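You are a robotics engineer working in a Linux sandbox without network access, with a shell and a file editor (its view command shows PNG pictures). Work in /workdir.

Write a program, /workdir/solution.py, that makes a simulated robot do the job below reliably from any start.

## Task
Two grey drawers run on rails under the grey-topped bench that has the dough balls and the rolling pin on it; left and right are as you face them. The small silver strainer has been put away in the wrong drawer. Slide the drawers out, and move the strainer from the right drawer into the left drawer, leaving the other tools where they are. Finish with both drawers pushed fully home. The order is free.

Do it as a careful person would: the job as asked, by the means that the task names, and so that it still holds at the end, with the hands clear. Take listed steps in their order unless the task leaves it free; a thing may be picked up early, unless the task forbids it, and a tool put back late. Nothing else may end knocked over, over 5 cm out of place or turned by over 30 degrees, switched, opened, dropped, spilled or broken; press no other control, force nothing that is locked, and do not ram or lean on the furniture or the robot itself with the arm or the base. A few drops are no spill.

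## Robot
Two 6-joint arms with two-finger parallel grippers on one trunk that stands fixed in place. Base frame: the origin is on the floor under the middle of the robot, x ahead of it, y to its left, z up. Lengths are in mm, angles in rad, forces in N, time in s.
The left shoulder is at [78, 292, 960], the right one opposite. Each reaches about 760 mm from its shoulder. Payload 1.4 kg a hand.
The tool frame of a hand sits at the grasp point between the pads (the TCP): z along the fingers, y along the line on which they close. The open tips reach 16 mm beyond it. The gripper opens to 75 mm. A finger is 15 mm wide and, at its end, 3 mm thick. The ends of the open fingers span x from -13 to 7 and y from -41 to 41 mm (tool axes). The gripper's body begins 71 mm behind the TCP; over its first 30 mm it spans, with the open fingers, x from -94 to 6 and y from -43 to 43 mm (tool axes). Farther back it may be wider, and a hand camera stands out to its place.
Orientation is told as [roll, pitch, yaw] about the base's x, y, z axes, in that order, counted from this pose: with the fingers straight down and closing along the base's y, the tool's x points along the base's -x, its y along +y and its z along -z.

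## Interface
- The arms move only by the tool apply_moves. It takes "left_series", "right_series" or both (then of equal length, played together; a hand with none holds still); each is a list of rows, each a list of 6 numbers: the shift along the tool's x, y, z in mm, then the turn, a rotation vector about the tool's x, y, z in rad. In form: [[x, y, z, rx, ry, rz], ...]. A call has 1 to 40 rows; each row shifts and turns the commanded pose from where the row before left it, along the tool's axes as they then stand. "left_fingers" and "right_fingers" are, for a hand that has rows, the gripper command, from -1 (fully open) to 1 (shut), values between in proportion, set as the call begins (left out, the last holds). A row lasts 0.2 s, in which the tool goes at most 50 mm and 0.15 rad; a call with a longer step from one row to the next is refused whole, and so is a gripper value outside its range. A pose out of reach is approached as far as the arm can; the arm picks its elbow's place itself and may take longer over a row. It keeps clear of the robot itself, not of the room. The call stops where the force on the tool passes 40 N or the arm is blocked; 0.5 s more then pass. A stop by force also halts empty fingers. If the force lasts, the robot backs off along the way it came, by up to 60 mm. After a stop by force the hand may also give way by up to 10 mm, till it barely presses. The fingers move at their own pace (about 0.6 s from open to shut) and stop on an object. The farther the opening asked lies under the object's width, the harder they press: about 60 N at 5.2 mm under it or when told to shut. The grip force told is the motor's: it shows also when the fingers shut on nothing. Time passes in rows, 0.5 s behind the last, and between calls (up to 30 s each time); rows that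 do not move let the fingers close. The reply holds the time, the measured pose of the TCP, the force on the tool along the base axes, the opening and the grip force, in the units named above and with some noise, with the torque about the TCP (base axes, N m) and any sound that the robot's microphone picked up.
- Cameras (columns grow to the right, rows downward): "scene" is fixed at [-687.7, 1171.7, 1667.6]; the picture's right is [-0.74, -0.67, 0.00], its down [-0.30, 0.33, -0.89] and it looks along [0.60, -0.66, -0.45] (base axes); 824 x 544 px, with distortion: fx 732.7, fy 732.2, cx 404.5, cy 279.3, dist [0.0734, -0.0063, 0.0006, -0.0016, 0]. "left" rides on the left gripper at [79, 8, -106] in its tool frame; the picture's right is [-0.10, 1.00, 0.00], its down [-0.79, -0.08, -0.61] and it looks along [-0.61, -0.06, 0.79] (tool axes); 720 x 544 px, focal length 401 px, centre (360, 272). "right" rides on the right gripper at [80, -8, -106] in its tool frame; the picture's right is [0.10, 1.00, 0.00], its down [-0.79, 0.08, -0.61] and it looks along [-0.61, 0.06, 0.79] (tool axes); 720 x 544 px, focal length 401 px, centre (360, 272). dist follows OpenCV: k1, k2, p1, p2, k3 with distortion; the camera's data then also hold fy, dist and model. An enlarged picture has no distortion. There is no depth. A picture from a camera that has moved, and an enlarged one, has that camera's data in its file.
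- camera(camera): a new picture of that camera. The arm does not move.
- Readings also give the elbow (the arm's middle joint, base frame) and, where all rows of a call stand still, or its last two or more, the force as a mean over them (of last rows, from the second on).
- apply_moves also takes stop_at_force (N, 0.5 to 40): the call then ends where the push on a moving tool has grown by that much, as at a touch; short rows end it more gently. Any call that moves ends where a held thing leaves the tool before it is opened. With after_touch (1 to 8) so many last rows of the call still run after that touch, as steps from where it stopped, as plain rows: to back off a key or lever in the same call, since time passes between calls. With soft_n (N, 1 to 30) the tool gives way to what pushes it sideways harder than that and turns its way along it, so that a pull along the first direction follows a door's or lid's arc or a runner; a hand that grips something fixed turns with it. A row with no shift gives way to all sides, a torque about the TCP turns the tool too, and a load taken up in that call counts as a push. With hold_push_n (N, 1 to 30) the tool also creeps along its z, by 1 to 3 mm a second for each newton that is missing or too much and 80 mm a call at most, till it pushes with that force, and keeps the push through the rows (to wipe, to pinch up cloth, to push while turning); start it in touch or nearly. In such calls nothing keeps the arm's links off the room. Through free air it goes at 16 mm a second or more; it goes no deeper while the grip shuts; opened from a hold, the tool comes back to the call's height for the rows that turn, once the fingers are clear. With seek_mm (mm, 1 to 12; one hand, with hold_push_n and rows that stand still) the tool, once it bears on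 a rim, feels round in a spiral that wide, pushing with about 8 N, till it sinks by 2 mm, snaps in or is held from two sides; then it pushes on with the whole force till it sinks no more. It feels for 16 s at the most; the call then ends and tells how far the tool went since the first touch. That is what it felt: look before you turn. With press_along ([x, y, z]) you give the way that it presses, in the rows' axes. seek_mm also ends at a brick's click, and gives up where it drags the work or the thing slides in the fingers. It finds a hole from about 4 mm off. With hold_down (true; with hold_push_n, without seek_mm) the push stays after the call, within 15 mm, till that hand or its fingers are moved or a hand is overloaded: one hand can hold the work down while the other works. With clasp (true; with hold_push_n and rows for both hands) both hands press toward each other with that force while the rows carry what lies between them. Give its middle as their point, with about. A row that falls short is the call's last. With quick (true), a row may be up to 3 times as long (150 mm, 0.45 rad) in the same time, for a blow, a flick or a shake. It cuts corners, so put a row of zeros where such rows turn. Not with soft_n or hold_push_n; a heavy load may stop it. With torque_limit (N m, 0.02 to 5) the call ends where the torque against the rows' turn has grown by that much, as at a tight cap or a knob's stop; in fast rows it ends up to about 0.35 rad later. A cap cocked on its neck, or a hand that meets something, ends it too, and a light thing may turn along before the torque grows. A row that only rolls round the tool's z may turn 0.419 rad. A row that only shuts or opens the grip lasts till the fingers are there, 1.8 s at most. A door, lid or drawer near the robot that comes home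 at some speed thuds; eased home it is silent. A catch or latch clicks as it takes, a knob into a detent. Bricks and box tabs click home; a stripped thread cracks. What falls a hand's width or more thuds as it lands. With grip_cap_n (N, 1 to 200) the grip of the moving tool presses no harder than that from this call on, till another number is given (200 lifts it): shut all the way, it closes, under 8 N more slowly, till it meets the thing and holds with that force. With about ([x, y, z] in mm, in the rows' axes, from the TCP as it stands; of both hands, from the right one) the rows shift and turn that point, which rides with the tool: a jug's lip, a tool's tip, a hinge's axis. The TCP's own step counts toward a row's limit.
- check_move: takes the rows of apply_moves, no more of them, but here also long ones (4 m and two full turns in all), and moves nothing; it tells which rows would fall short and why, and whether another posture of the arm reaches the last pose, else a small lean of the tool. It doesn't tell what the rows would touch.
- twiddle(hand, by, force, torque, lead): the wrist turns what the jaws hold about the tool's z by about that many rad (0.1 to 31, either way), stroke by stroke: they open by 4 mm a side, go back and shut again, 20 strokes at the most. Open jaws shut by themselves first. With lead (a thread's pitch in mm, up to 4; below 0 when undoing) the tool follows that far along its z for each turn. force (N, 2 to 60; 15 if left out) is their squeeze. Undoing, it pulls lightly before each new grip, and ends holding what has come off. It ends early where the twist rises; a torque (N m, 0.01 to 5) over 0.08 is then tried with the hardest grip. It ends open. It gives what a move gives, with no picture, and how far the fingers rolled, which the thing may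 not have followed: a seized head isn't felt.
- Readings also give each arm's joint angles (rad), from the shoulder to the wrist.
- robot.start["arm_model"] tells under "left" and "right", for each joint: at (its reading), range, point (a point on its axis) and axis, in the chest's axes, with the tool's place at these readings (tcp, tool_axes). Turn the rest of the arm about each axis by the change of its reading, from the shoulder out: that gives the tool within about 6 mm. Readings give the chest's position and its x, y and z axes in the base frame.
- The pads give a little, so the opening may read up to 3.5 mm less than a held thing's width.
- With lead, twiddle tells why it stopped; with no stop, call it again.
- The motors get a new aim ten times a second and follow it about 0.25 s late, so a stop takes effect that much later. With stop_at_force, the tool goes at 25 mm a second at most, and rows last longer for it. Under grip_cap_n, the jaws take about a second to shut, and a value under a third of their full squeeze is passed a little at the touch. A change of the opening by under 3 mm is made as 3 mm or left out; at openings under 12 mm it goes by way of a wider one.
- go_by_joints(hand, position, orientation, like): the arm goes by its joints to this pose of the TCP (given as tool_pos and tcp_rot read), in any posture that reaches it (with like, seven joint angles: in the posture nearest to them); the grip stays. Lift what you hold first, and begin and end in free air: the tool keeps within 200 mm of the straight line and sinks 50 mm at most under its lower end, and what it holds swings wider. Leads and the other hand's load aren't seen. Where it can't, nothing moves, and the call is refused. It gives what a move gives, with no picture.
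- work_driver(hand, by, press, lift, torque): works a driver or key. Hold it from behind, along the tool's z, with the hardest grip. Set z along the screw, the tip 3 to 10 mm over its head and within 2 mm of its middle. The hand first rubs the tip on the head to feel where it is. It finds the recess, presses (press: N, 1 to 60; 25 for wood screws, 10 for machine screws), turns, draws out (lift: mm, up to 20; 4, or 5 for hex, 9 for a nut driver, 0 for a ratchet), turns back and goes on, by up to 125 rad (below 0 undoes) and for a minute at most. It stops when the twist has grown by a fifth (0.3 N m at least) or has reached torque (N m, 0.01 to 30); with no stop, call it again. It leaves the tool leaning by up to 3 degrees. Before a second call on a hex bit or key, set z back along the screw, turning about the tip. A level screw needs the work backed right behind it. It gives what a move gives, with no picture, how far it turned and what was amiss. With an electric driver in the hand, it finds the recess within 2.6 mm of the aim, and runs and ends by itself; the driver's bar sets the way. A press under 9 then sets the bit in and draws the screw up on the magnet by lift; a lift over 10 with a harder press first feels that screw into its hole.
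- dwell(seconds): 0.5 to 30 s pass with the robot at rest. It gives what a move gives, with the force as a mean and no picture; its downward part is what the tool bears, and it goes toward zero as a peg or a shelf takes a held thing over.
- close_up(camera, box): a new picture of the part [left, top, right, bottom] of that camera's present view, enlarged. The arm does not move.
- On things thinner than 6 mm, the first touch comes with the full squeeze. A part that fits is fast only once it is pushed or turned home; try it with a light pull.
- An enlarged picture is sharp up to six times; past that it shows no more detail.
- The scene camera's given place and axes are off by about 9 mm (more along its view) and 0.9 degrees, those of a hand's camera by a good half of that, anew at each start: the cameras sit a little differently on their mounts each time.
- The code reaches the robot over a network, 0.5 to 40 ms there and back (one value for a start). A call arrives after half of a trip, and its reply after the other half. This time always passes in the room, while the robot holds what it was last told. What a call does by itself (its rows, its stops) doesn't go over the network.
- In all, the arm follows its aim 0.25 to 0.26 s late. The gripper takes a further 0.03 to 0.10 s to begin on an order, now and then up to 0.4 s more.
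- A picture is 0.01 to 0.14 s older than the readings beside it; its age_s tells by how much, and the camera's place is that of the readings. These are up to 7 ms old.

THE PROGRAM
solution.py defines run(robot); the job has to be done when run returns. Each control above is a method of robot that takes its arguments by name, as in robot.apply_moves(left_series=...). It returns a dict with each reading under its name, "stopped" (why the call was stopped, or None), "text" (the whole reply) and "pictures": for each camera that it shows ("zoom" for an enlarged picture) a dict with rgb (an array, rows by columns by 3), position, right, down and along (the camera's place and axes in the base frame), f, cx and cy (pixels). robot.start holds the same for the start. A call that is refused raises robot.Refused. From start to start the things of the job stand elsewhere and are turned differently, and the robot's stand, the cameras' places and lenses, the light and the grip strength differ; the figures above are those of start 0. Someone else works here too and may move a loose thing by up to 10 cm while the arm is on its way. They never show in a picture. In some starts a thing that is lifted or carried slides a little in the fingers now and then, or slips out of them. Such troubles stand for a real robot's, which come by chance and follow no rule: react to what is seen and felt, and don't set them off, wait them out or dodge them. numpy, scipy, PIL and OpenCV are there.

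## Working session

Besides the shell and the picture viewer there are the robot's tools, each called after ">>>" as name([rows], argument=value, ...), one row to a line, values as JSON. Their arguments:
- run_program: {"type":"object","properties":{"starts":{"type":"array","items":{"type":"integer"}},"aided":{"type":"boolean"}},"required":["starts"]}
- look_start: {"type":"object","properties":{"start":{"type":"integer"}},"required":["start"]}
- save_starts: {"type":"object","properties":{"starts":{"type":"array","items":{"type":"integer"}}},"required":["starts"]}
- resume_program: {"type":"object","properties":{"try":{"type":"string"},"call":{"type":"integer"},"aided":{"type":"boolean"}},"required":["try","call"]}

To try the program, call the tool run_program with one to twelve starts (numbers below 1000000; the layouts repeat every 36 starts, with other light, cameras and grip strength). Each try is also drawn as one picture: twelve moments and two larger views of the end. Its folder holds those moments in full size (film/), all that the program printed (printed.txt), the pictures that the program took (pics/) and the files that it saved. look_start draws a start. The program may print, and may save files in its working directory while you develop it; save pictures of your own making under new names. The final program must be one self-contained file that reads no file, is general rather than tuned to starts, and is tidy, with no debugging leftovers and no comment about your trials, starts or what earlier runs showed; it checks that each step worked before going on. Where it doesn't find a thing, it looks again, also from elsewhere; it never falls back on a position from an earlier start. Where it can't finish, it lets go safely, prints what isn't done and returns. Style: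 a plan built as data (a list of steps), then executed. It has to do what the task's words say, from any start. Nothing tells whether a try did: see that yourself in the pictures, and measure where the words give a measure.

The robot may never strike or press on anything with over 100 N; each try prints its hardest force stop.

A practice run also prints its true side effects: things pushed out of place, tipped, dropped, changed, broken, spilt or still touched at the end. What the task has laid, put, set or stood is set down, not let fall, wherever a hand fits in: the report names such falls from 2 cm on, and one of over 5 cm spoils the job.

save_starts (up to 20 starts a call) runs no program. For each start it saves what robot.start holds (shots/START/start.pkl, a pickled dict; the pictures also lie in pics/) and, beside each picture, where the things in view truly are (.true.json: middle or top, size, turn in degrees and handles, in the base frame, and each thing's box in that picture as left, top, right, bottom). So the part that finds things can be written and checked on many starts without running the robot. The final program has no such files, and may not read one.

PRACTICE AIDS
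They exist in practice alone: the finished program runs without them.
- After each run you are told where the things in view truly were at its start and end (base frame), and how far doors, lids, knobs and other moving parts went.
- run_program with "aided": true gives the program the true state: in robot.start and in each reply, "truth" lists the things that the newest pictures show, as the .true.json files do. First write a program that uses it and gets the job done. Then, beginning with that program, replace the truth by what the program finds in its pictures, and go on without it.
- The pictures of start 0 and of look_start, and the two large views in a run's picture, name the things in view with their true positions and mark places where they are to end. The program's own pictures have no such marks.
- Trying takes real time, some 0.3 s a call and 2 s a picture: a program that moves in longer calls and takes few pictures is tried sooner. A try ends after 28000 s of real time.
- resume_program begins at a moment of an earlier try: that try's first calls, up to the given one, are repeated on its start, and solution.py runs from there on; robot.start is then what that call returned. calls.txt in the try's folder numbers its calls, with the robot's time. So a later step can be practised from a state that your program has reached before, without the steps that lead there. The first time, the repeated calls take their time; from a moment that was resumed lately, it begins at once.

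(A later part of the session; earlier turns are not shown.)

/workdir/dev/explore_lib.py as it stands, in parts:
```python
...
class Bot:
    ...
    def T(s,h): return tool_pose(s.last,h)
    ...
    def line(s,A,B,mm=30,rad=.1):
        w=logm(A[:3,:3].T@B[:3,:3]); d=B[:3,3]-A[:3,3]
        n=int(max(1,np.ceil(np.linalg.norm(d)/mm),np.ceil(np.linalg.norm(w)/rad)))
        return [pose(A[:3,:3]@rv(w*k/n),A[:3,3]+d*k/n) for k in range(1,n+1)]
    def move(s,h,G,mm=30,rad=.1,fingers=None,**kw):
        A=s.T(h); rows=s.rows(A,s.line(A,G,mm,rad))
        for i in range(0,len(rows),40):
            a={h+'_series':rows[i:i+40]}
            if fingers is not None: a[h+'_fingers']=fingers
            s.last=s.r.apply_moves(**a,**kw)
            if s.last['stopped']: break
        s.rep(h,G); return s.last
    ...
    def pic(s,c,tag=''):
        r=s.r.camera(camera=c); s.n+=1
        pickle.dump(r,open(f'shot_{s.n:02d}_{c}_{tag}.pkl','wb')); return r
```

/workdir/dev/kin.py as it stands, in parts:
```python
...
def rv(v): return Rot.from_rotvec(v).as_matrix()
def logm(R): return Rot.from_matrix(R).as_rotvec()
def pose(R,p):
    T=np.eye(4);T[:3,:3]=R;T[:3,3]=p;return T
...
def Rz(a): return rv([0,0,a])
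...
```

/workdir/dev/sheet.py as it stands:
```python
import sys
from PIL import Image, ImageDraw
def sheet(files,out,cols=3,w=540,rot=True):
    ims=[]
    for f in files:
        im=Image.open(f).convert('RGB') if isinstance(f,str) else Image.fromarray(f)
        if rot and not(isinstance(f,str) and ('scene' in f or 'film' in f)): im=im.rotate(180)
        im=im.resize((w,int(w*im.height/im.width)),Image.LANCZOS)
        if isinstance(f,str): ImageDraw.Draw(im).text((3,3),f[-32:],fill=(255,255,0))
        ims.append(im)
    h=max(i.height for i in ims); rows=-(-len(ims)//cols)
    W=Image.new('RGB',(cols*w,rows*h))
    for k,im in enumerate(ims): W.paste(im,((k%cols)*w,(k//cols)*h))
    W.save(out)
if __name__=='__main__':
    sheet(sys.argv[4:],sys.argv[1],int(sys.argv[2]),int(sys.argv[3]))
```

View /workdir/pics/a.png

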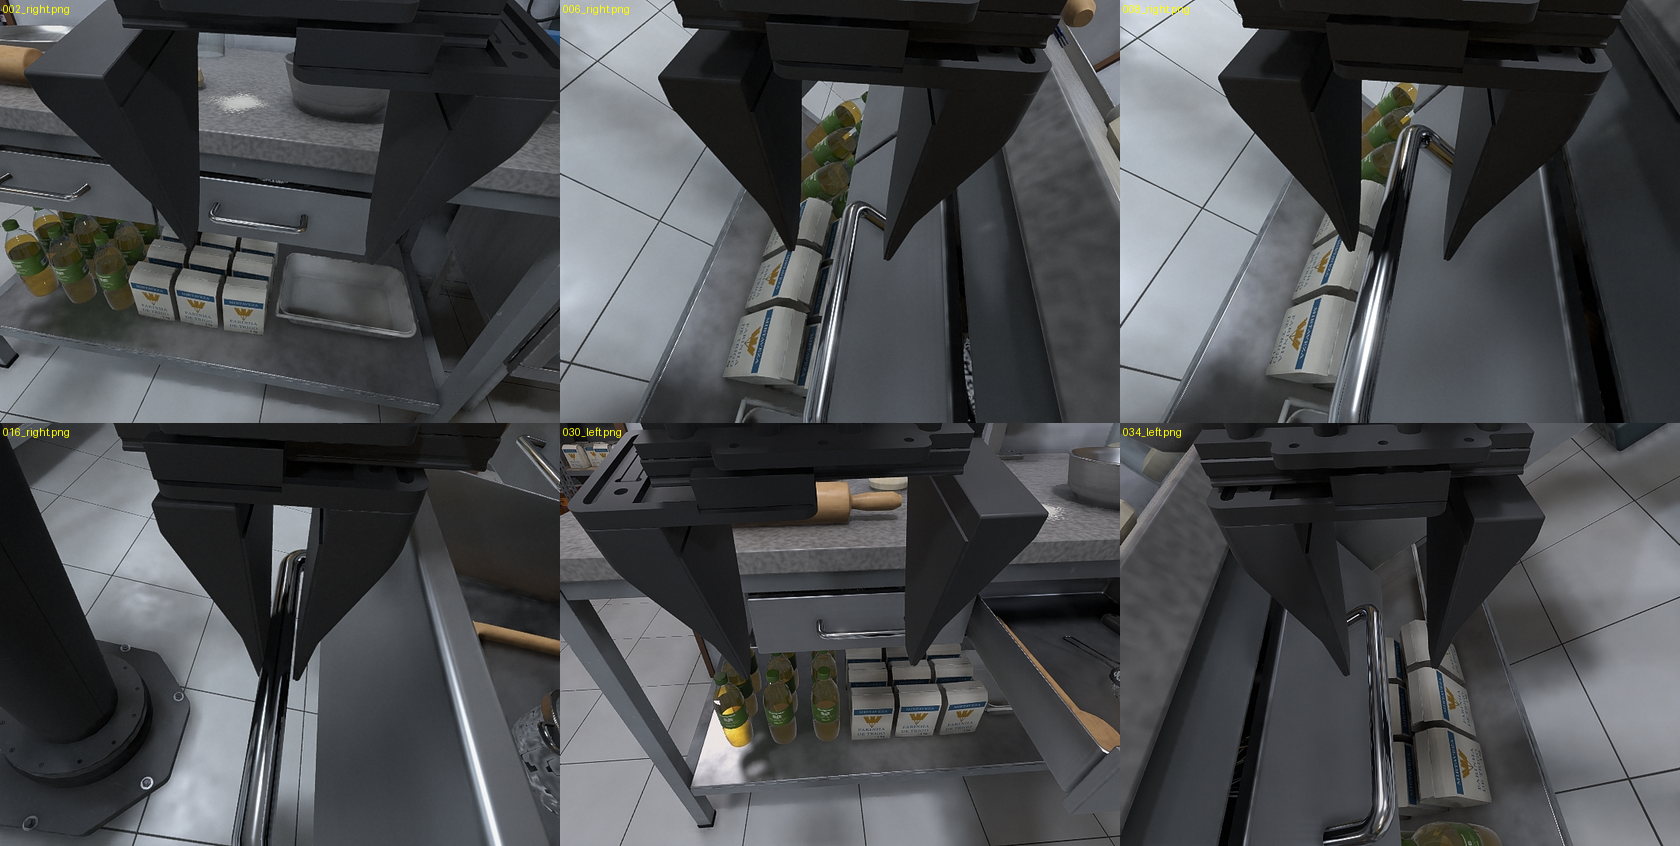

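View /workdir/pics/b.png

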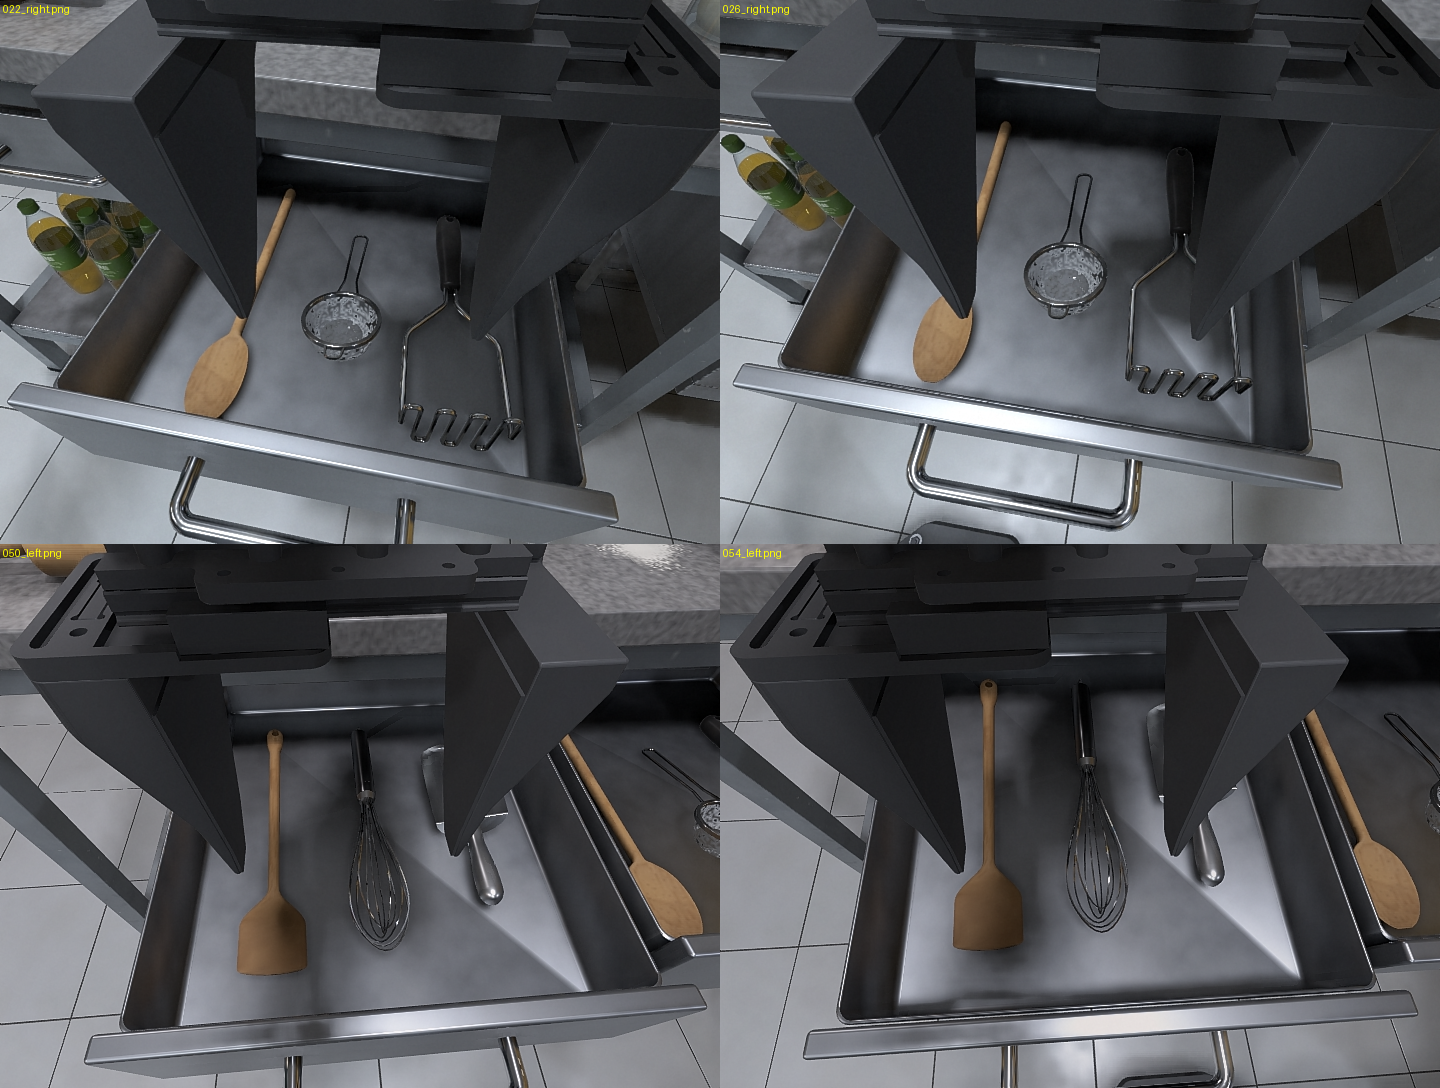

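```bash
cd /workdir/dev && cat > vis0.py <<'EOF'
from kin import *
import cv2, pickle, json, glob
np.set_printoptions(suppress=True,precision=1,linewidth=200)
def cam_pose(p): return pose(Rot.from_matrix(np.c_[p['right'],p['down'],p['along']]).as_matrix(),p['position'])
def segs(p,minlen=25):
    g=cv2.cvtColor(p['rgb'],cv2.COLOR_RGB2GRAY)
    g=(255*(g/255.)**.6).astype(np.uint8)
    L=cv2.createLineSegmentDetector(cv2.LSD_REFINE_STD,quant=1.2).detect(g)[0][:,0]
    l=np.linalg.norm(L[:,:2]-L[:,2:],axis=1)
    return L[l>minlen],l[l>minlen]
def rays(p,uv): 
    uv=np.asarray(uv,float); return np.c_[(uv[:,0]-p['cx'])/p['f'],(uv[:,1]-p['cy'])/p['f'],np.ones(len(uv))]
def manh(p,mask=None,yaws=np.radians(np.arange(-45,45,1.)),R=None):
    L,l=segs(p)
    if mask is not None:
        m=((L[:,:2]+L[:,2:])/2).astype(int); k=~mask[m[:,1],m[:,0]]; L=L[k];l=l[k]
    a,b=rays(p,L[:,:2]),rays(p,L[:,2:])
    n=np.cross(a,b); n/=np.linalg.norm(n,axis=1)[:,None]
    R=cam_pose(p)[:3,:3] if R is None else R
    t=np.radians(np.arange(-9,9.1,1.))
    best=(-1,None)
    for rx in t:
        for ry in t:
            Rt=rv([rx,ry,0])@R; m=n@Rt.T
            c,s=np.cos(yaws)[:,None],np.sin(yaws)[:,None]
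            d=np.minimum(np.minimum(np.abs(c*m[:,0]-s*m[:,1]),np.abs(s*m[:,0]+c*m[:,1])),np.abs(m[:,2]))
            sc=(np.exp(-.5*(d/.015)**2)*l).sum(1); i=sc.argmax()
            if sc[i]>best[0]: best=(sc[i],Rz(yaws[i])@Rt)
    R=best[1]
    for sg in (.015,.01,.006,.004,.004,.004):
        m=n@R.T; k=np.abs(m).argmin(1); e=m[np.arange(len(m)),k]
        w=l**2*np.exp(-.5*(e/sg)**2)
        J=np.cross(m,np.eye(3)[k])
        R=rv(-np.linalg.solve(J.T@(w[:,None]*J),J.T@(w*e)))@R
    return R,best[0]/l.sum(),L,k,np.abs(e)<.01
EOF
cat > t2.py <<'EOF'
from vis0 import *
for f in sorted(glob.glob('../runs/004_start1/shot*.pkl')):
    r=pickle.load(open(f,'rb'))
    for c,p in r['pictures'].items():
        if c=='scene': continue
        R,sc,L,k,ok=manh(p)
        print(f[-24:],np.degrees(logm(R@cam_pose(p)[:3,:3].T)),round(sc,2))
for s in range(12):
    r=pickle.load(open(f'../shots/{s}/start.pkl','rb'))
    for c in('left','right'):
        p=r['pictures'][c]
        R,sc,L,k,ok=manh(p)
        print(s,c,np.degrees(logm(R@cam_pose(p)[:3,:3].T)),round(sc,2),end=' | ')
    print()
print(r.keys()); print(pickle.load(open(f,'rb')).keys())
EOF
python3 t2.py
```

```text
shot_01_right_survey.pkl [-0.6  1.1  3.9] 0.57
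t1/shot_02_right_pre.pkl [-2.7 -0.7  2.4] 0.55
rt1/shot_03_right_at.pkl [-2.6 -0.8  2.4] 0.5
shot_05_right_pulled.pkl [-1.2 -1.5  3.1] 0.6
t1/shot_07_right_top.pkl [ 0.8 -1.4  4.1] 0.56
1/shot_08_right_top2.pkl [ 1.  -1.   3.8] 0.62
1/shot_09_right_top3.pkl [ 0.9 -0.9  3.8] 0.64
/shot_11_left_survey.pkl [-0.7  2.8  1.4] 0.63
rt1/shot_12_left_pre.pkl [0.2 3.  0.8] 0.54
art1/shot_13_left_at.pkl [-0.1  3.1  0.6] 0.53
/shot_15_left_pulled.pkl [1.3 7.9 1.4] 0.55
rt1/shot_17_left_top.pkl [0.  2.  1.5] 0.68
t1/shot_18_left_top2.pkl [1.1 2.2 1.8] 0.62
t1/shot_19_left_top3.pkl [1.4 2.2 1.8] 0.64
0 left [ 2.2 -0.5  8.1] 0.63 | 0 right [ 0.1 -1.2 -0.1] 0.77 | 
1 left [-1.1  2.3  1.7] 0.65 | 1 right [1.3 2.4 3.9] 0.58 | 
2 left [-1.2 -0.3 44.1] 0.56 | 2 right [ 0.9 -5.2 42.1] 0.55 | 
3 left [-0.7  1.3  2. ] 0.68 | 3 right [ 2.2 -0.7 -0.8] 0.65 | 
4 left [-2.6 -2.  -1.8] 0.61 | 4 right [-1.6 -1.   1. ] 0.6 | 
5 left [-1.5  3.4  0.2] 0.7 | 5 right [ 0.  -0.5  1.3] 0.78 | 
6 left [ 1.   0.2 -2.5] 0.68 | 6 right [ 3.   1.3 -0.3] 0.65 | 
7 left [-0.  -1.7 -2.2] 0.69 | 7 right [ 1.2 -3.6  1.9] 0.77 | 
8 left [ 2.   3.5 -1.1] 0.66 | 8 right [-0.1 -0.7  1.7] 0.71 | 
9 left [0.5 1.8 0.2] 0.76 | 9 right [ 0.9 -2.7 -3.6] 0.61 | 
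10 left [-0.8  0.3 -3.5] 0.68 | 10 right [-1.1 -0.8 -1.2] 0.74 | 
11 left [-1.3  1.  -0.6] 0.71 | 11 right [ 0.7 -1.2 -1.5] 0.72 | 
dict_keys(['stopped', 'text', 'clock', 'left_tool_pos', 'left_tcp_rot', 'left_wrist_force', 'left_torque', 'left_opening', 'left_grip_force', 'left_joint angles', 'left_elbow', 'right_tool_pos', 'right_tcp_rot', 'right_wrist_force', 'right_torque', 'right_opening', 'right_grip_force', 'right_joint angles', 'right_elbow', 'chest position', 'chest axes', 'head pan, tilt', 'pictures', 'arm_model'])
dict_keys(['stopped', 'text', 'taken', 'truth', 'pictures'])
```

```bash
cd /workdir/dev && cat >> vis0.py <<'EOF'
def proj(p,T,X):
    c=(X-T[:3,3])@T[:3,:3]
    return np.stack([p['cx']+p['f']*c[...,0]/c[...,2],p['cy']+p['f']*c[...,1]/c[...,2]],-1)
def ortho(p,T,o,a,b,na,nb,res=.5,grid=20,gain=1.6):
    A,B=np.meshgrid(np.arange(0,na,res),np.arange(0,nb,res))
    X=np.array(o)+A[...,None]*np.array(a)+B[...,None]*np.array(b)
    uv=proj(p,T,X).astype(np.float32)
    im=cv2.remap(p['rgb'],uv[...,0],uv[...,1],cv2.INTER_CUBIC)
    im=np.ascontiguousarray((255*(im/255.)**(1/gain)).astype(np.uint8))
    ia,ib=np.abs(a).argmax(),np.abs(b).argmax()
    for s in range(0,na,grid):
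        cv2.line(im,(int(s/res),0),(int(s/res),8),(255,255,0));
        if s%(2*grid)==0: cv2.putText(im,str(int(o[ia]+s*a[ia])),(int(s/res)-10,20),0,.4,(255,255,0))
    for s in range(0,nb,grid):
        cv2.line(im,(0,int(s/res)),(8,int(s/res)),(255,255,0));cv2.putText(im,str(int(o[ib]+s*b[ib])),(10,int(s/res)+4),0,.4,(255,255,0))
    for s in range(0,na,grid):
        for t in range(0,nb,grid): im[int(t/res),int(s/res)]=(255,0,0)
    return im
def load(f):
    p=json.load(open(f.replace('.png','.json'))); p['rgb']=cv2.imread(f)[...,::-1].copy(); return p
EOF
cat > t3.py <<'EOF'
from vis0 import *
from PIL import Image
D='../runs/004_start1/pics/'
def tr(f):
    p=load(D+f);R=manh(p)[0];return p,pose(R,p['position'])
p,T=tr('002_right.png'); a=ortho(p,T,[667,400,920],[0,-1,0],[-0,0,-1],800,280)
p,T=tr('030_left.png'); b=ortho(p,T,[667,400,920],[0,-1,0],[-0,0,-1],800,280)
Image.fromarray(np.vstack([a,b])).save('../pics/a.png')
p,T=tr('026_right.png'); a=ortho(p,T,[780,20,780],[0,-1,0],[-1,0,0],400,500)
p,T=tr('054_left.png'); b=ortho(p,T,[780,380,780],[0,-1,0],[-1,0,0],400,500)
Image.fromarray(np.hstack([b,a])).save('../pics/b.png')
EOF
python3 t3.py
```

```text
(no output)
```

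View /workdir/pics/a.png

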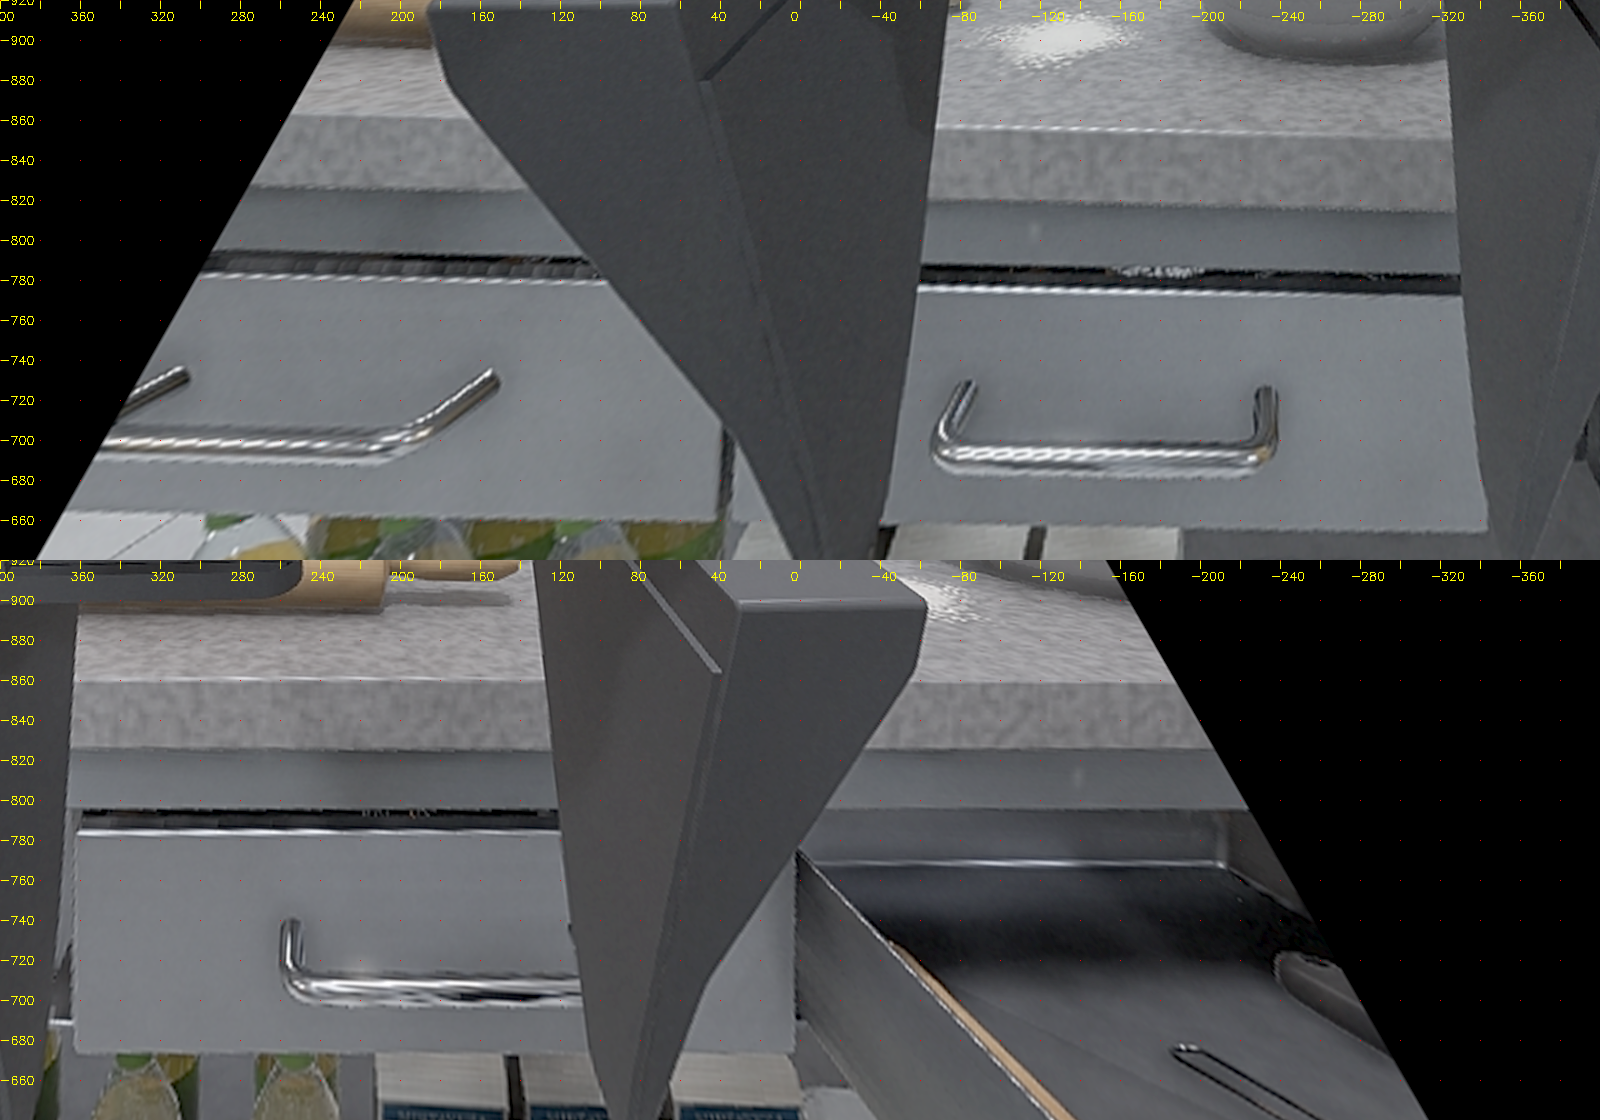

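View /workdir/pics/b.png

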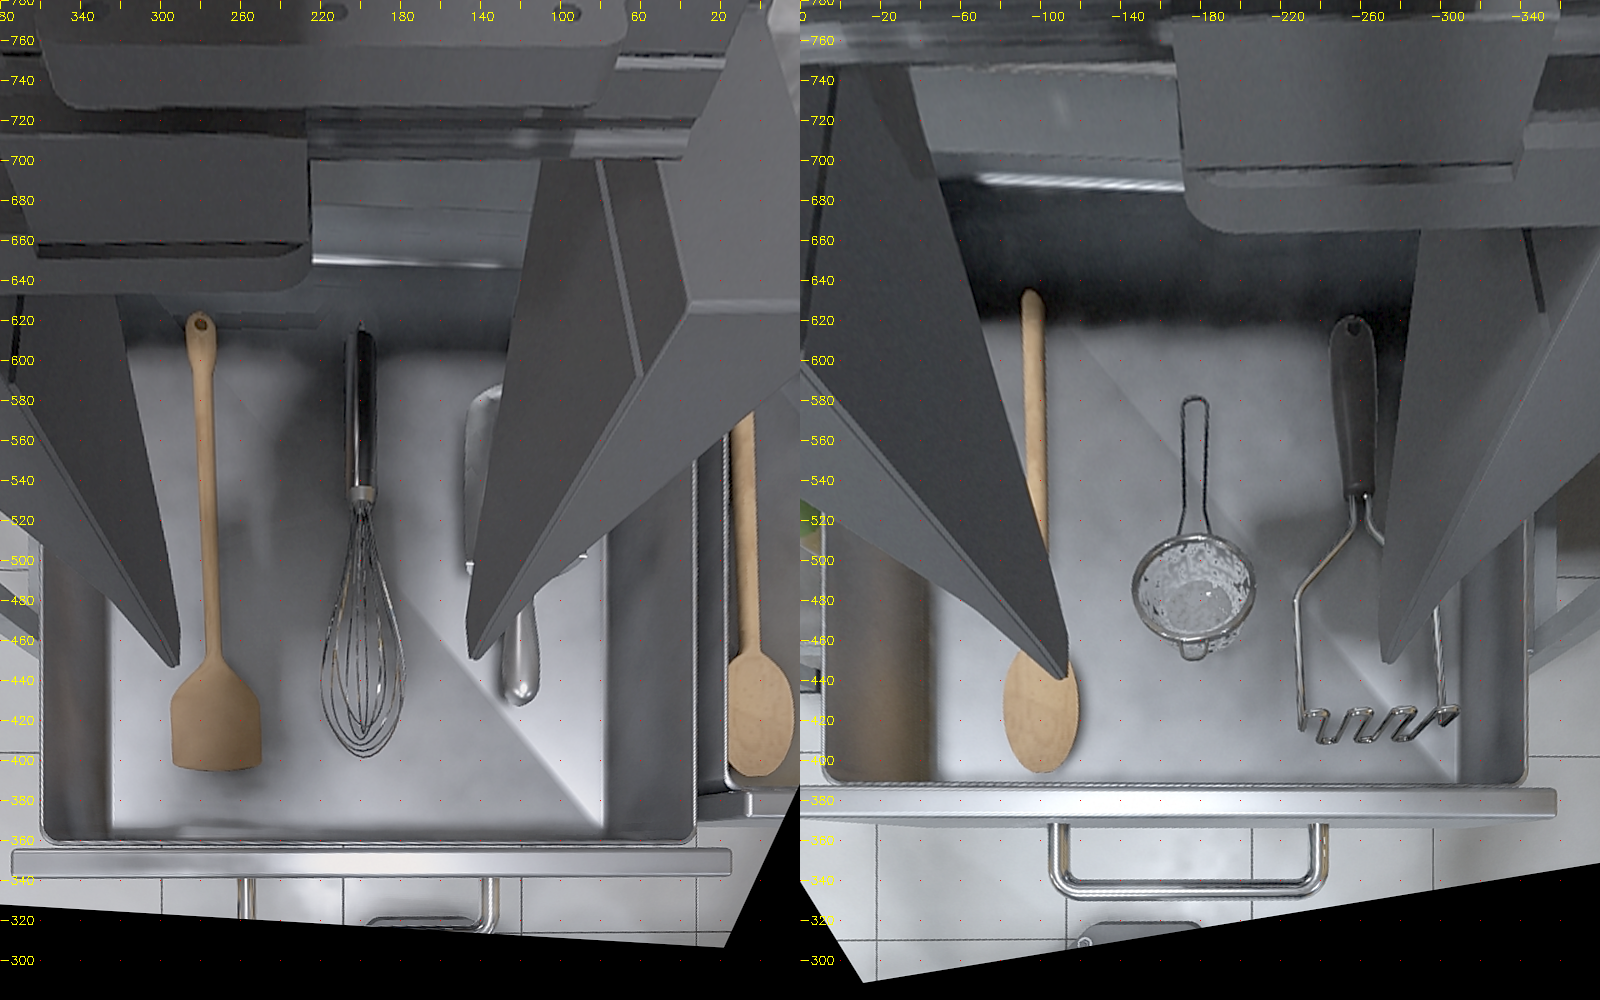

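```bash
cd /workdir/dev && cat > e2.py <<'EOF'
def run(robot):
    b=Bot(robot); h='right'
    def short(r): return ' | '.join(l for l in r['text'].split('\n') if not l.startswith(('left','chest','head')))
    r=robot.check_move(right_series=[[0,0,0,0,0,0]]); print(r.keys(), r['text'])
    r=robot.check_move(right_series=[[-100,0,0,0,0,0],[-400,0,0,0,0,0]]); print({k:v for k,v in r.items() if k!='truth'})
    r=robot.go_by_joints(hand=h,position=[330,-250,980],orientation=[0,-.5,0]); print(short(r)); b.last=r
    r=robot.apply_moves(right_series=[[0]*6]*2); print(short(r))
    r=robot.apply_moves(right_series=[[0,10,0,0,0,0]]*10); print(short(r))
    r=robot.apply_moves(right_series=[[0,-10,0,0,0,0]]*10); print(short(r))
    r=robot.apply_moves(right_series=[[0,0,5,0,0,0]]*10); print(short(r))
    r=robot.apply_moves(right_series=[[0,0,-5,0,0,0]]*10); print(short(r))
    r=robot.apply_moves(right_series=[[0,0,2,0,0,0]]*10,stop_at_force=1.0); print(short(r))
    r=robot.dwell(seconds=2); print(short(r))
    for g in (1,0.8,0.5,0,-.5,-1):
        r=robot.apply_moves(right_series=[[0]*6],left_series=[[0]*6],right_fingers=g,left_fingers=g); print(g,r['right_opening'],r['clock'])
        b.pic('right',str(g));b.pic('left',str(g))
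    r=robot.close_up(camera='right',box=[260,150,460,300]); print({k:(v if k!='rgb' else v.shape) for k,v in r['pictures']['zoom'].items()})
EOF
cat kin.py explore_lib.py e2.py > ../solution.py
```

```text
(no output)
```

>>> run_program(starts=[37], aided=true)

```text
start 37: the program ran to its end; ended at 22 s after 29 calls; force stops 0; side effects: none; picture: runs/005_start37/film.png
truly, at the start (base frame, mm): right shaping bench drawer middle [790.0, -180.0, 723.0], slid to 0.0 (shut 0.0, open 320.0); left shaping bench drawer middle [790.0, 180.0, 723.0], slid to 0.0 (shut 0.0, open 320.0); tea strainer middle [841.0, -180.0, 720.0], turned -178.0 degrees; rolling pin middle [740.0, 330.0, 908.0], turned -90.0 degrees; flour bowl middle [800.0, -280.0, 915.0], turned -180.0 degrees
truly, at the end (base frame, mm): right shaping bench drawer middle [790.0, -180.0, 723.0], slid to 0.0 (shut 0.0, open 320.0); left shaping bench drawer middle [790.0, 180.0, 723.0], slid to 0.0 (shut 0.0, open 320.0); tea strainer middle [841.0, -180.0, 720.0], turned -178.0 degrees; left shaping bench drawer inside top [872.0, 180.0, 696.0], turned -90.0 degrees; rolling pin middle [740.0, 330.0, 908.0], turned -90.0 degrees
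truly, parts that move: right shaping bench drawer slides from 0 (shut) to 320 (open) mm: 0 at the start, 0 to 0 on the way, 0 at the end; left shaping bench drawer slides from 0 (shut) to 320 (open) mm: 0 at the start, 0 to 0 on the way, 0 at the end
15] | right_elbow: [50.8, -306.1, 1222.2] | right joints allow a turn about the tool's z of: [1.571, -2.793]
clock: 7.2 | right_tool_pos: [330.1, -249.3, 980.2] | right_tcp_rot: [-0.009, -0.494, 0.002] | right_wrist_force: [2.6, 1.7, 2.6] | right_torque: [-0.03, 0.04, -0.06] | right_opening: 75.1 | right_grip_force: 0.0 | right_joint angles: [0.223, -0.272, 0.0, 2.087, 0.843, 1.682, 0.195] | right_elbow: [10.2, -311.2, 1214.1] | right joints allow a turn about the tool's z of: [1.92, -2.443]
clock: 9.7 | right_tool_pos: [354.4, -250.0, 939.5] | right_tcp_rot: [-0.005, -0.506, 0.0] | right_wrist_force: [-1.5, -0.2, 0.9] | right_torque: [-0.03, 0.08, -0.06] | right_opening: 75.1 | right_grip_force: 0.2 | right_joint angles: [0.199, -0.175, 0.0, 2.18, 0.639, 1.672, 0.176] | right_elbow: [35.0, -305.2, 1219.9] | right joints allow a turn about the tool's z of: [1.92, -2.269]
clock: 12.2 | right_tool_pos: [329.4, -251.2, 975.9] | right_tcp_rot: [-0.005, -0.492, 0.007] | right_wrist_force: [0.6, -0.4, -1.7] | right_torque: [0.03, -0.07, 0.04] | right_opening: 75.1 | right_grip_force: 0.1 | right_joint angles: [0.213, -0.274, 0.0, 2.107, 0.827, 1.674, 0.182] | right_elbow: [10.1, -311.0, 1214.0] | right joints allow a turn about the tool's z of: [1.92, -2.443]
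clock: 13.1 | right_tool_pos: [329.6, -251.3, 975.9] | right_tcp_rot: [-0.005, -0.492, 0.007] | right_wrist_force: [-2.3, -0.3, -1.5] | right_torque: [-0.02, -0.04, 0.02] | right_opening: 75.1 | right_grip_force: 0.0 | right_joint angles: [0.211, -0.274, 0.0, 2.107, 0.827, 1.674, 0.182] | right_elbow: [10.1, -311.0, 1214.0] | right joints allow a turn about the tool's z of: [1.92, -2.443] | stopped in row 2 (right hand): the force on the tool changed by as much as was asked; the commanded pose now lies on the row's line, as far along as the tool got
clock: 15.6 | right_tool_pos: [330.9, -251.1, 976.4] | right_tcp_rot: [-0.003, -0.497, 0.005] | right_wrist_force: [0.1, -0.3, -0.3] | right_mean force: [-0.13, -0.25, -0.11] | right_torque: [-0.03, 0.04, 0.01] | right_opening: 75.1 | right_grip_force: 0.1 | right_joint angles: [0.211, -0.274, 0.0, 2.107, 0.82, 1.672, 0.182] | right_elbow: [10.1, -311.0, 1214.0]
1 0.0 16.7
0.8 8.1 17.6
0.5 18.9 18.6
0 37.0 19.5
-0.5 55.9 20.6
-1 75.1 21.6
{'position': array([ 210.3, -257.8, 1031.7]), 'right': array([-0.1,  1. , -0. ]), 'down': array([0.4, 0.1, 0.9]), 'along': array([ 0.9,  0.1, -0.4]), 'f': 1444.8, 'cx': 360.0, 'cy': 441.2, 'age_s': 0.038, 'rgb': (544, 720, 3)}
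```

```bash
cd /workdir/runs; d=$(ls -d *start37 | tail -1); head -14 $d/printed.txt | cut -c1-700
```

```text
dict_keys(['stopped', 'text', 'every row is in reach', 'truth', 'pictures']) every row is in reach
{'stopped': None, 'text': 'right hand would fall short: row 2 (row 2: joint 4 at its end (1 is at the shoulder); short by 374.0 mm and 0.0 rad; no clear posture reaches the last pose from here)', 'right hand would fall short': 'row 2 (row 2: joint 4 at its end (1 is at the shoulder); short by 374.0 mm and 0.0 rad; no clear posture reaches the last pose from here)', 'pictures': {}}
clock: 1.2 | right_tool_pos: [330.7, -249.6, 979.8] | right_tcp_rot: [0.0, -0.494, 0.005] | right_wrist_force: [3.3, -0.8, 2.1] | right_torque: [0.0, 0.08, 0.07] | right_opening: 75.1 | right_grip_force: 0.2 | right_joint angles: [0.215, -0.271, 0.0, 2.089, 0.84, 1.669, 0.183] | right_elbow: [11.0, -311.0, 1214.0]
clock: 2.1 | right_tool_pos: [330.7, -249.6, 979.8] | right_tcp_rot: [0.0, -0.492, 0.007] | right_wrist_force: [3.4, -0.8, 1.6] | right_mean force: [2.72, -0.61, 1.27] | right_torque: [0.03, 0.04, 0.07] | right_opening: 75.1 | right_grip_force: 0.1 | right_joint angles: [0.213, -0.271, 0.0, 2.089, 0.84, 1.669, 0.183] | right_elbow: [11.0, -311.0, 1214.0] | right joints allow a turn about the tool's z of: [1.92, -2.443]
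clock: 4.7 | right_tool_pos: [329.4, -150.3, 979.1] | right_tcp_rot: [0.004, -0.501, 0.003] | right_wrist_force: [-3.0, -4.0, -2.9] | right_torque: [0.0, 0.01, 0.06] | right_opening: 75.1 | right_grip_force: 0.1 | right_joint angles: [0.578, -0.117, 0.0, 1.962, 0.864, 1.831, 0.515] | right_elbow: [50.8, -306.1, 1222.2] | right joints allow a turn about the tool's z of: [1.571, -2.793]
clock: 7.2 | right_tool_pos: [330.1, -249.3, 980.2] | right_tcp_rot: [-0.009, -0.494, 0.002] | right_wrist_force: [2.6, 1.7, 2.6] | right_torque: [-0.03, 0.04, -0.06] | right_opening: 75.1 | right_grip_force: 0.0 | right_joint angles: [0.223, -0.272, 0.0, 2.087, 0.843, 1.682, 0.195] | right_elbow: [10.2, -311.2, 1214.1] | right joints allow a turn about the tool's z of: [1.92, -2.443]
clock: 9.7 | right_tool_pos: [354.4, -250.0, 939.5] | right_tcp_rot: [-0.005, -0.506, 0.0] | right_wrist_force: [-1.5, -0.2, 0.9] | right_torque: [-0.03, 0.08, -0.06] | right_opening: 75.1 | right_grip_force: 0.2 | right_joint angles: [0.199, -0.175, 0.0, 2.18, 0.639, 1.672, 0.176] | right_elbow: [35.0, -305.2, 1219.9] | right joints allow a turn about the tool's z of: [1.92, -2.269]
clock: 12.2 | right_tool_pos: [329.4, -251.2, 975.9] | right_tcp_rot: [-0.005, -0.492, 0.007] | right_wrist_force: [0.6, -0.4, -1.7] | right_torque: [0.03, -0.07, 0.04] | right_opening: 75.1 | right_grip_force: 0.1 | right_joint angles: [0.213, -0.274, 0.0, 2.107, 0.827, 1.674, 0.182] | right_elbow: [10.1, -311.0, 1214.0] | right joints allow a turn about the tool's z of: [1.92, -2.443]
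clock: 13.1 | right_tool_pos: [329.6, -251.3, 975.9] | right_tcp_rot: [-0.005, -0.492, 0.007] | right_wrist_force: [-2.3, -0.3, -1.5] | right_torque: [-0.02, -0.04, 0.02] | right_opening: 75.1 | right_grip_force: 0.0 | right_joint angles: [0.211, -0.274, 0.0, 2.107, 0.827, 1.674, 0.182] | right_elbow: [10.1, -311.0, 1214.0] | right joints allow a turn about the tool's z of: [1.92, -2.443] | stopped in row 2 (right hand): the force on the tool changed by as much as was asked; the commanded pose now lies on the row's line, as far along as the tool got
clock: 15.6 | right_tool_pos: [330.9, -251.1, 976.4] | right_tcp_rot: [-0.003, -0.497, 0.005] | right_wrist_force: [0.1, -0.3, -0.3] | right_mean force: [-0.13, -0.25, -0.11] | right_torque: [-0.03, 0.04, 0.01] | right_opening: 75.1 | right_grip_force: 0.1 | right_joint angles: [0.211, -0.274, 0.0, 2.107, 0.82, 1.672, 0.182] | right_elbow: [10.1, -311.0, 1214.0]
1 0.0 16.7
0.8 8.1 17.6
0.5 18.9 18.6
0 37.0 19.5
```

```bash
cd /workdir/runs/005_start37/pics; ls *.png | tr '\n' ' '; python3 /workdir/dev/sheet.py /workdir/pics/a.png 3 560 $(ls 0[12]*_right.png | sed -n '1p;3p;6p') $(ls 0[12]*_left.png | sed -n '1p;3p;6p')
```

```text
000_left.png 000_right.png 000_scene.png 014_right.png 015_left.png 018_right.png 019_left.png 021_right.png 022_left.png 024_right.png 025_left.png 027_right.png 028_left.png 030_right.png 031_left.png 032_zoom.png 
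```

View /workdir/pics/a.png

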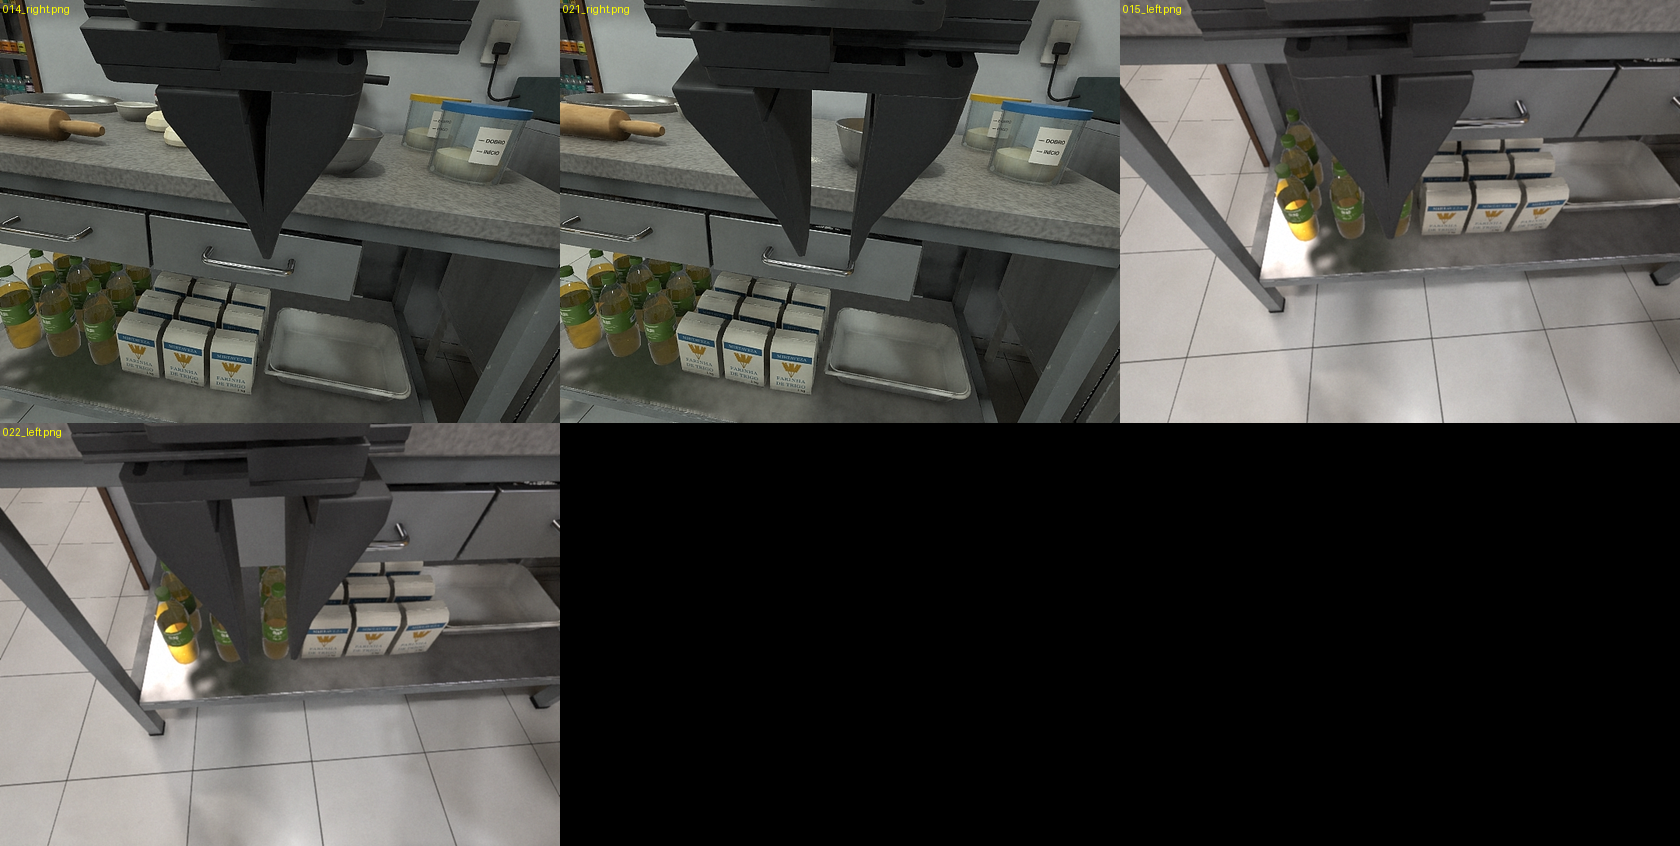

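```bash
cd /workdir/dev && cat > e3.py <<'EOF'
def run(robot):
    b=Bot(robot); h='left'
    p=robot.start['pictures']['scene']
    P=np.array([330,380,960.])
    d=P+[0,0,80]-p['position']; d/=np.linalg.norm(d)
    dn=np.array([0,0,-1.]); z=dn-d*(d@dn); z/=np.linalg.norm(z)
    for tag,R,g in (('side',np.c_[np.cross(-d,z),-d,z],-1),('front',np.c_[-d,np.cross(z,-d),z],-1),('front0',np.c_[-d,np.cross(z,-d),z],0.2)):
        b.move(h,pose(R,P),fingers=g); b.move(h,pose(R,P))
        c=(P+[0,0,100]-p['position']); c=np.array([c@p['right'],c@p['down'],c@p['along']]); u,v=p['cx']+p['f']*c[0]/c[2],p['cy']+p['f']*c[1]/c[2]
        r=robot.close_up(camera='scene',box=[int(u-105),int(v-70),int(u+105),int(v+70)])
        pickle.dump((r['pictures']['zoom'],b.T(h)),open(tag+'.pkl','wb'))
EOF
cat kin.py explore_lib.py e3.py > ../solution.py
```

```text
(no output)
```

>>> run_program(starts=[25], aided=true)

```text
start 25: the program ran to its end; ended at 9 s after 9 calls; force stops 0; side effects: none; picture: runs/006_start25/film.png
truly, at the start (base frame, mm): right shaping bench drawer middle [790.0, -180.0, 723.0], slid to 0.0 (shut 0.0, open 320.0); left shaping bench drawer middle [790.0, 180.0, 723.0], slid to 0.0 (shut 0.0, open 320.0)
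truly, at the end (base frame, mm): right shaping bench drawer middle [790.0, -180.0, 723.0], slid to 0.0 (shut 0.0, open 320.0); left shaping bench drawer middle [790.0, 180.0, 723.0], slid to 0.0 (shut 0.0, open 320.0); rolling pin middle [740.0, 330.0, 908.0], turned -90.0 degrees
truly, parts that move: right shaping bench drawer slides from 0 (shut) to 320 (open) mm: 0 at the start, 0 to 0 on the way, 0 at the end; left shaping bench drawer slides from 0 (shut) to 320 (open) mm: 0 at the start, 0 to 0 on the way, 0 at the end
left t 2.2 pos [326.9 377.8 960.9] err (array([-3.1, -2.2,  0.9]), array([-0.2, -0.1,  0.1])) F [-2.5, -1.2, -1.3] open 75.0 0.2 stop None []
left t 2.9 pos [331.  379.4 960.2] err (array([ 1. , -0.6,  0.2]), array([-0.2, -0.1,  0.1])) F [-1.7, -1.4, 0.8] open 75.0 0.0 stop None []
left t 6.6 pos [332.4 383.7 957.5] err (array([ 2.4,  3.7, -2.5]), array([0.3, 0.5, 0.4])) F [2.7, 0.4, 1.0] open 75.0 0.0 stop None []
left t 7.3 pos [330.7 380.2 961.1] err (array([0.7, 0.2, 1.1]), array([ 0.2, -0.4, -0.2])) F [2.3, 1.1, 0.9] open 75.0 0.0 stop None []
left t 8.6 pos [329.2 379.9 960.3] err (array([-0.8, -0.1,  0.3]), array([ 0.1,  0.2, -0.4])) F [-0.1, -0.2, -0.3] open 30.5 0.0 stop None []
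left t 9.3 pos [329.3 379.9 960.1] err (array([-0.7, -0.1,  0.1]), array([-0. ,  0.1, -0.2])) F [0.3, -1.1, -0.3] open 30.5 0.1 stop None []
```

```bash
cd /workdir/dev; cat > t4.py <<'EOF'
from vis0 import *
from PIL import Image
D=sorted(glob.glob('../runs/*start25'))[-1]
ims=[]
for tag in('side','front','front0'):
    p,T=pickle.load(open(f'{D}/{tag}.pkl','rb'))
    Tc=np.linalg.inv(T)@cam_pose(p)
    if tag=='side': ims.append(ortho(p,Tc,[-180,0,-300],[1,0,0],[0,0,1],320,380,res=.55,gain=2.2))
    else: ims.append(ortho(p,Tc,[0,-140,-300],[0,1,0],[0,0,1],280,380,res=.55,gain=2.2))
Image.fromarray(np.hstack(ims)).save('../pics/a.png')
EOF
python3 t4.py
```

```text
(no output)
```

View /workdir/pics/a.png

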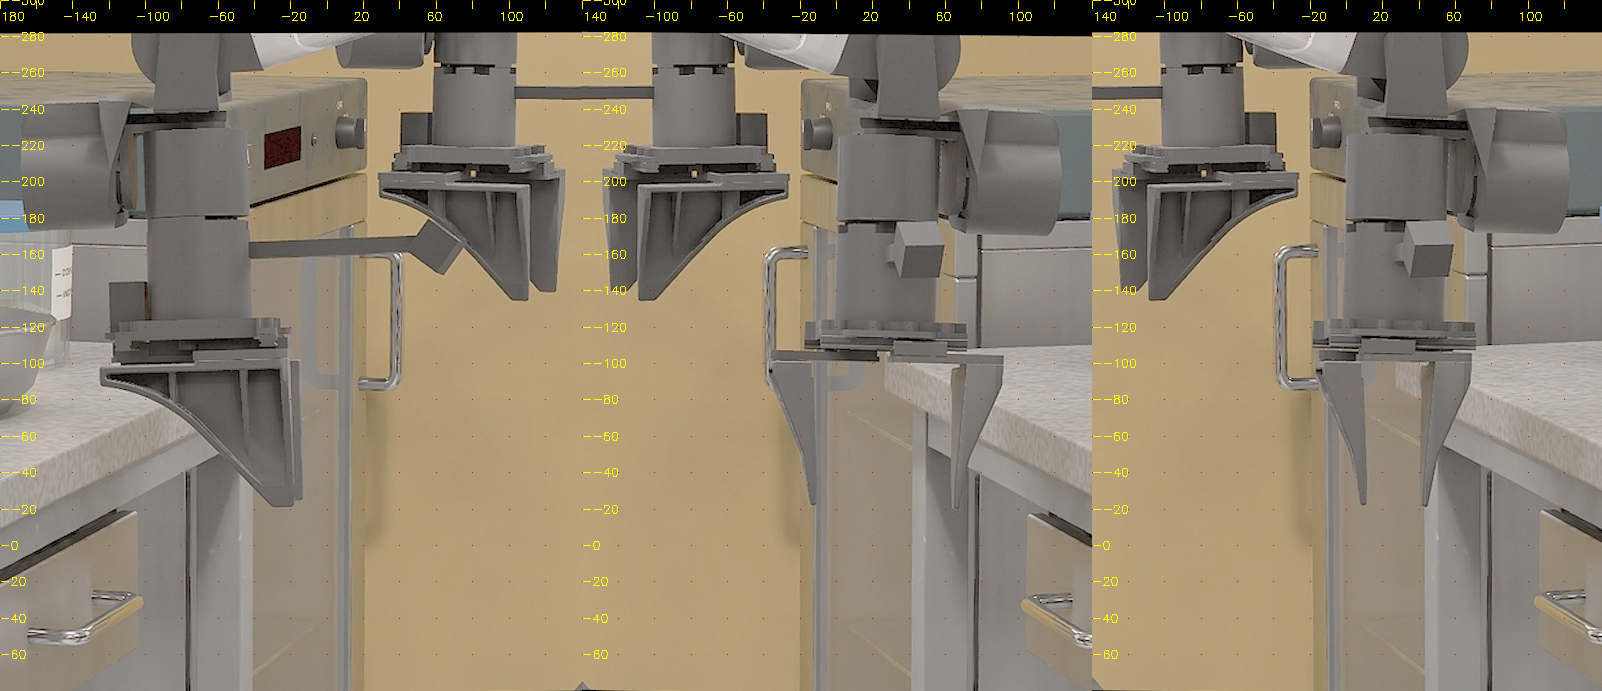

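```bash
cd /workdir/dev; cat > t5.py <<'EOF'
from vis0 import *
from PIL import Image
def und(s):
    p=pickle.load(open(f'../shots/{s}/start.pkl','rb'))['pictures']['scene']
    K=np.array([[p['f'],0,p['cx']],[0,p['fy'],p['cy']],[0,0,1]])
    p=dict(p); p['rgb']=cv2.undistort(p['rgb'],K,p['dist']); return p
ims=[]
for s in (5,30,6):
    p=und(s); ims.append(ortho(p,cam_pose(p),[260,500,893],[0,-1,0],[-1,0,0],1000,400,res=1.25,grid=50,gain=2))
for s in (4,33,0):
    p=und(s); ims.append(ortho(p,cam_pose(p),[600,420,1100],[-1,0,0],[0,0,-1],1000,400,res=1.25,grid=50,gain=2))
Image.fromarray(np.hstack([np.vstack(ims[:3]),np.vstack(ims[3:])])).save('../pics/a.png')
EOF
python3 t5.py
```

```text
(no output)
```

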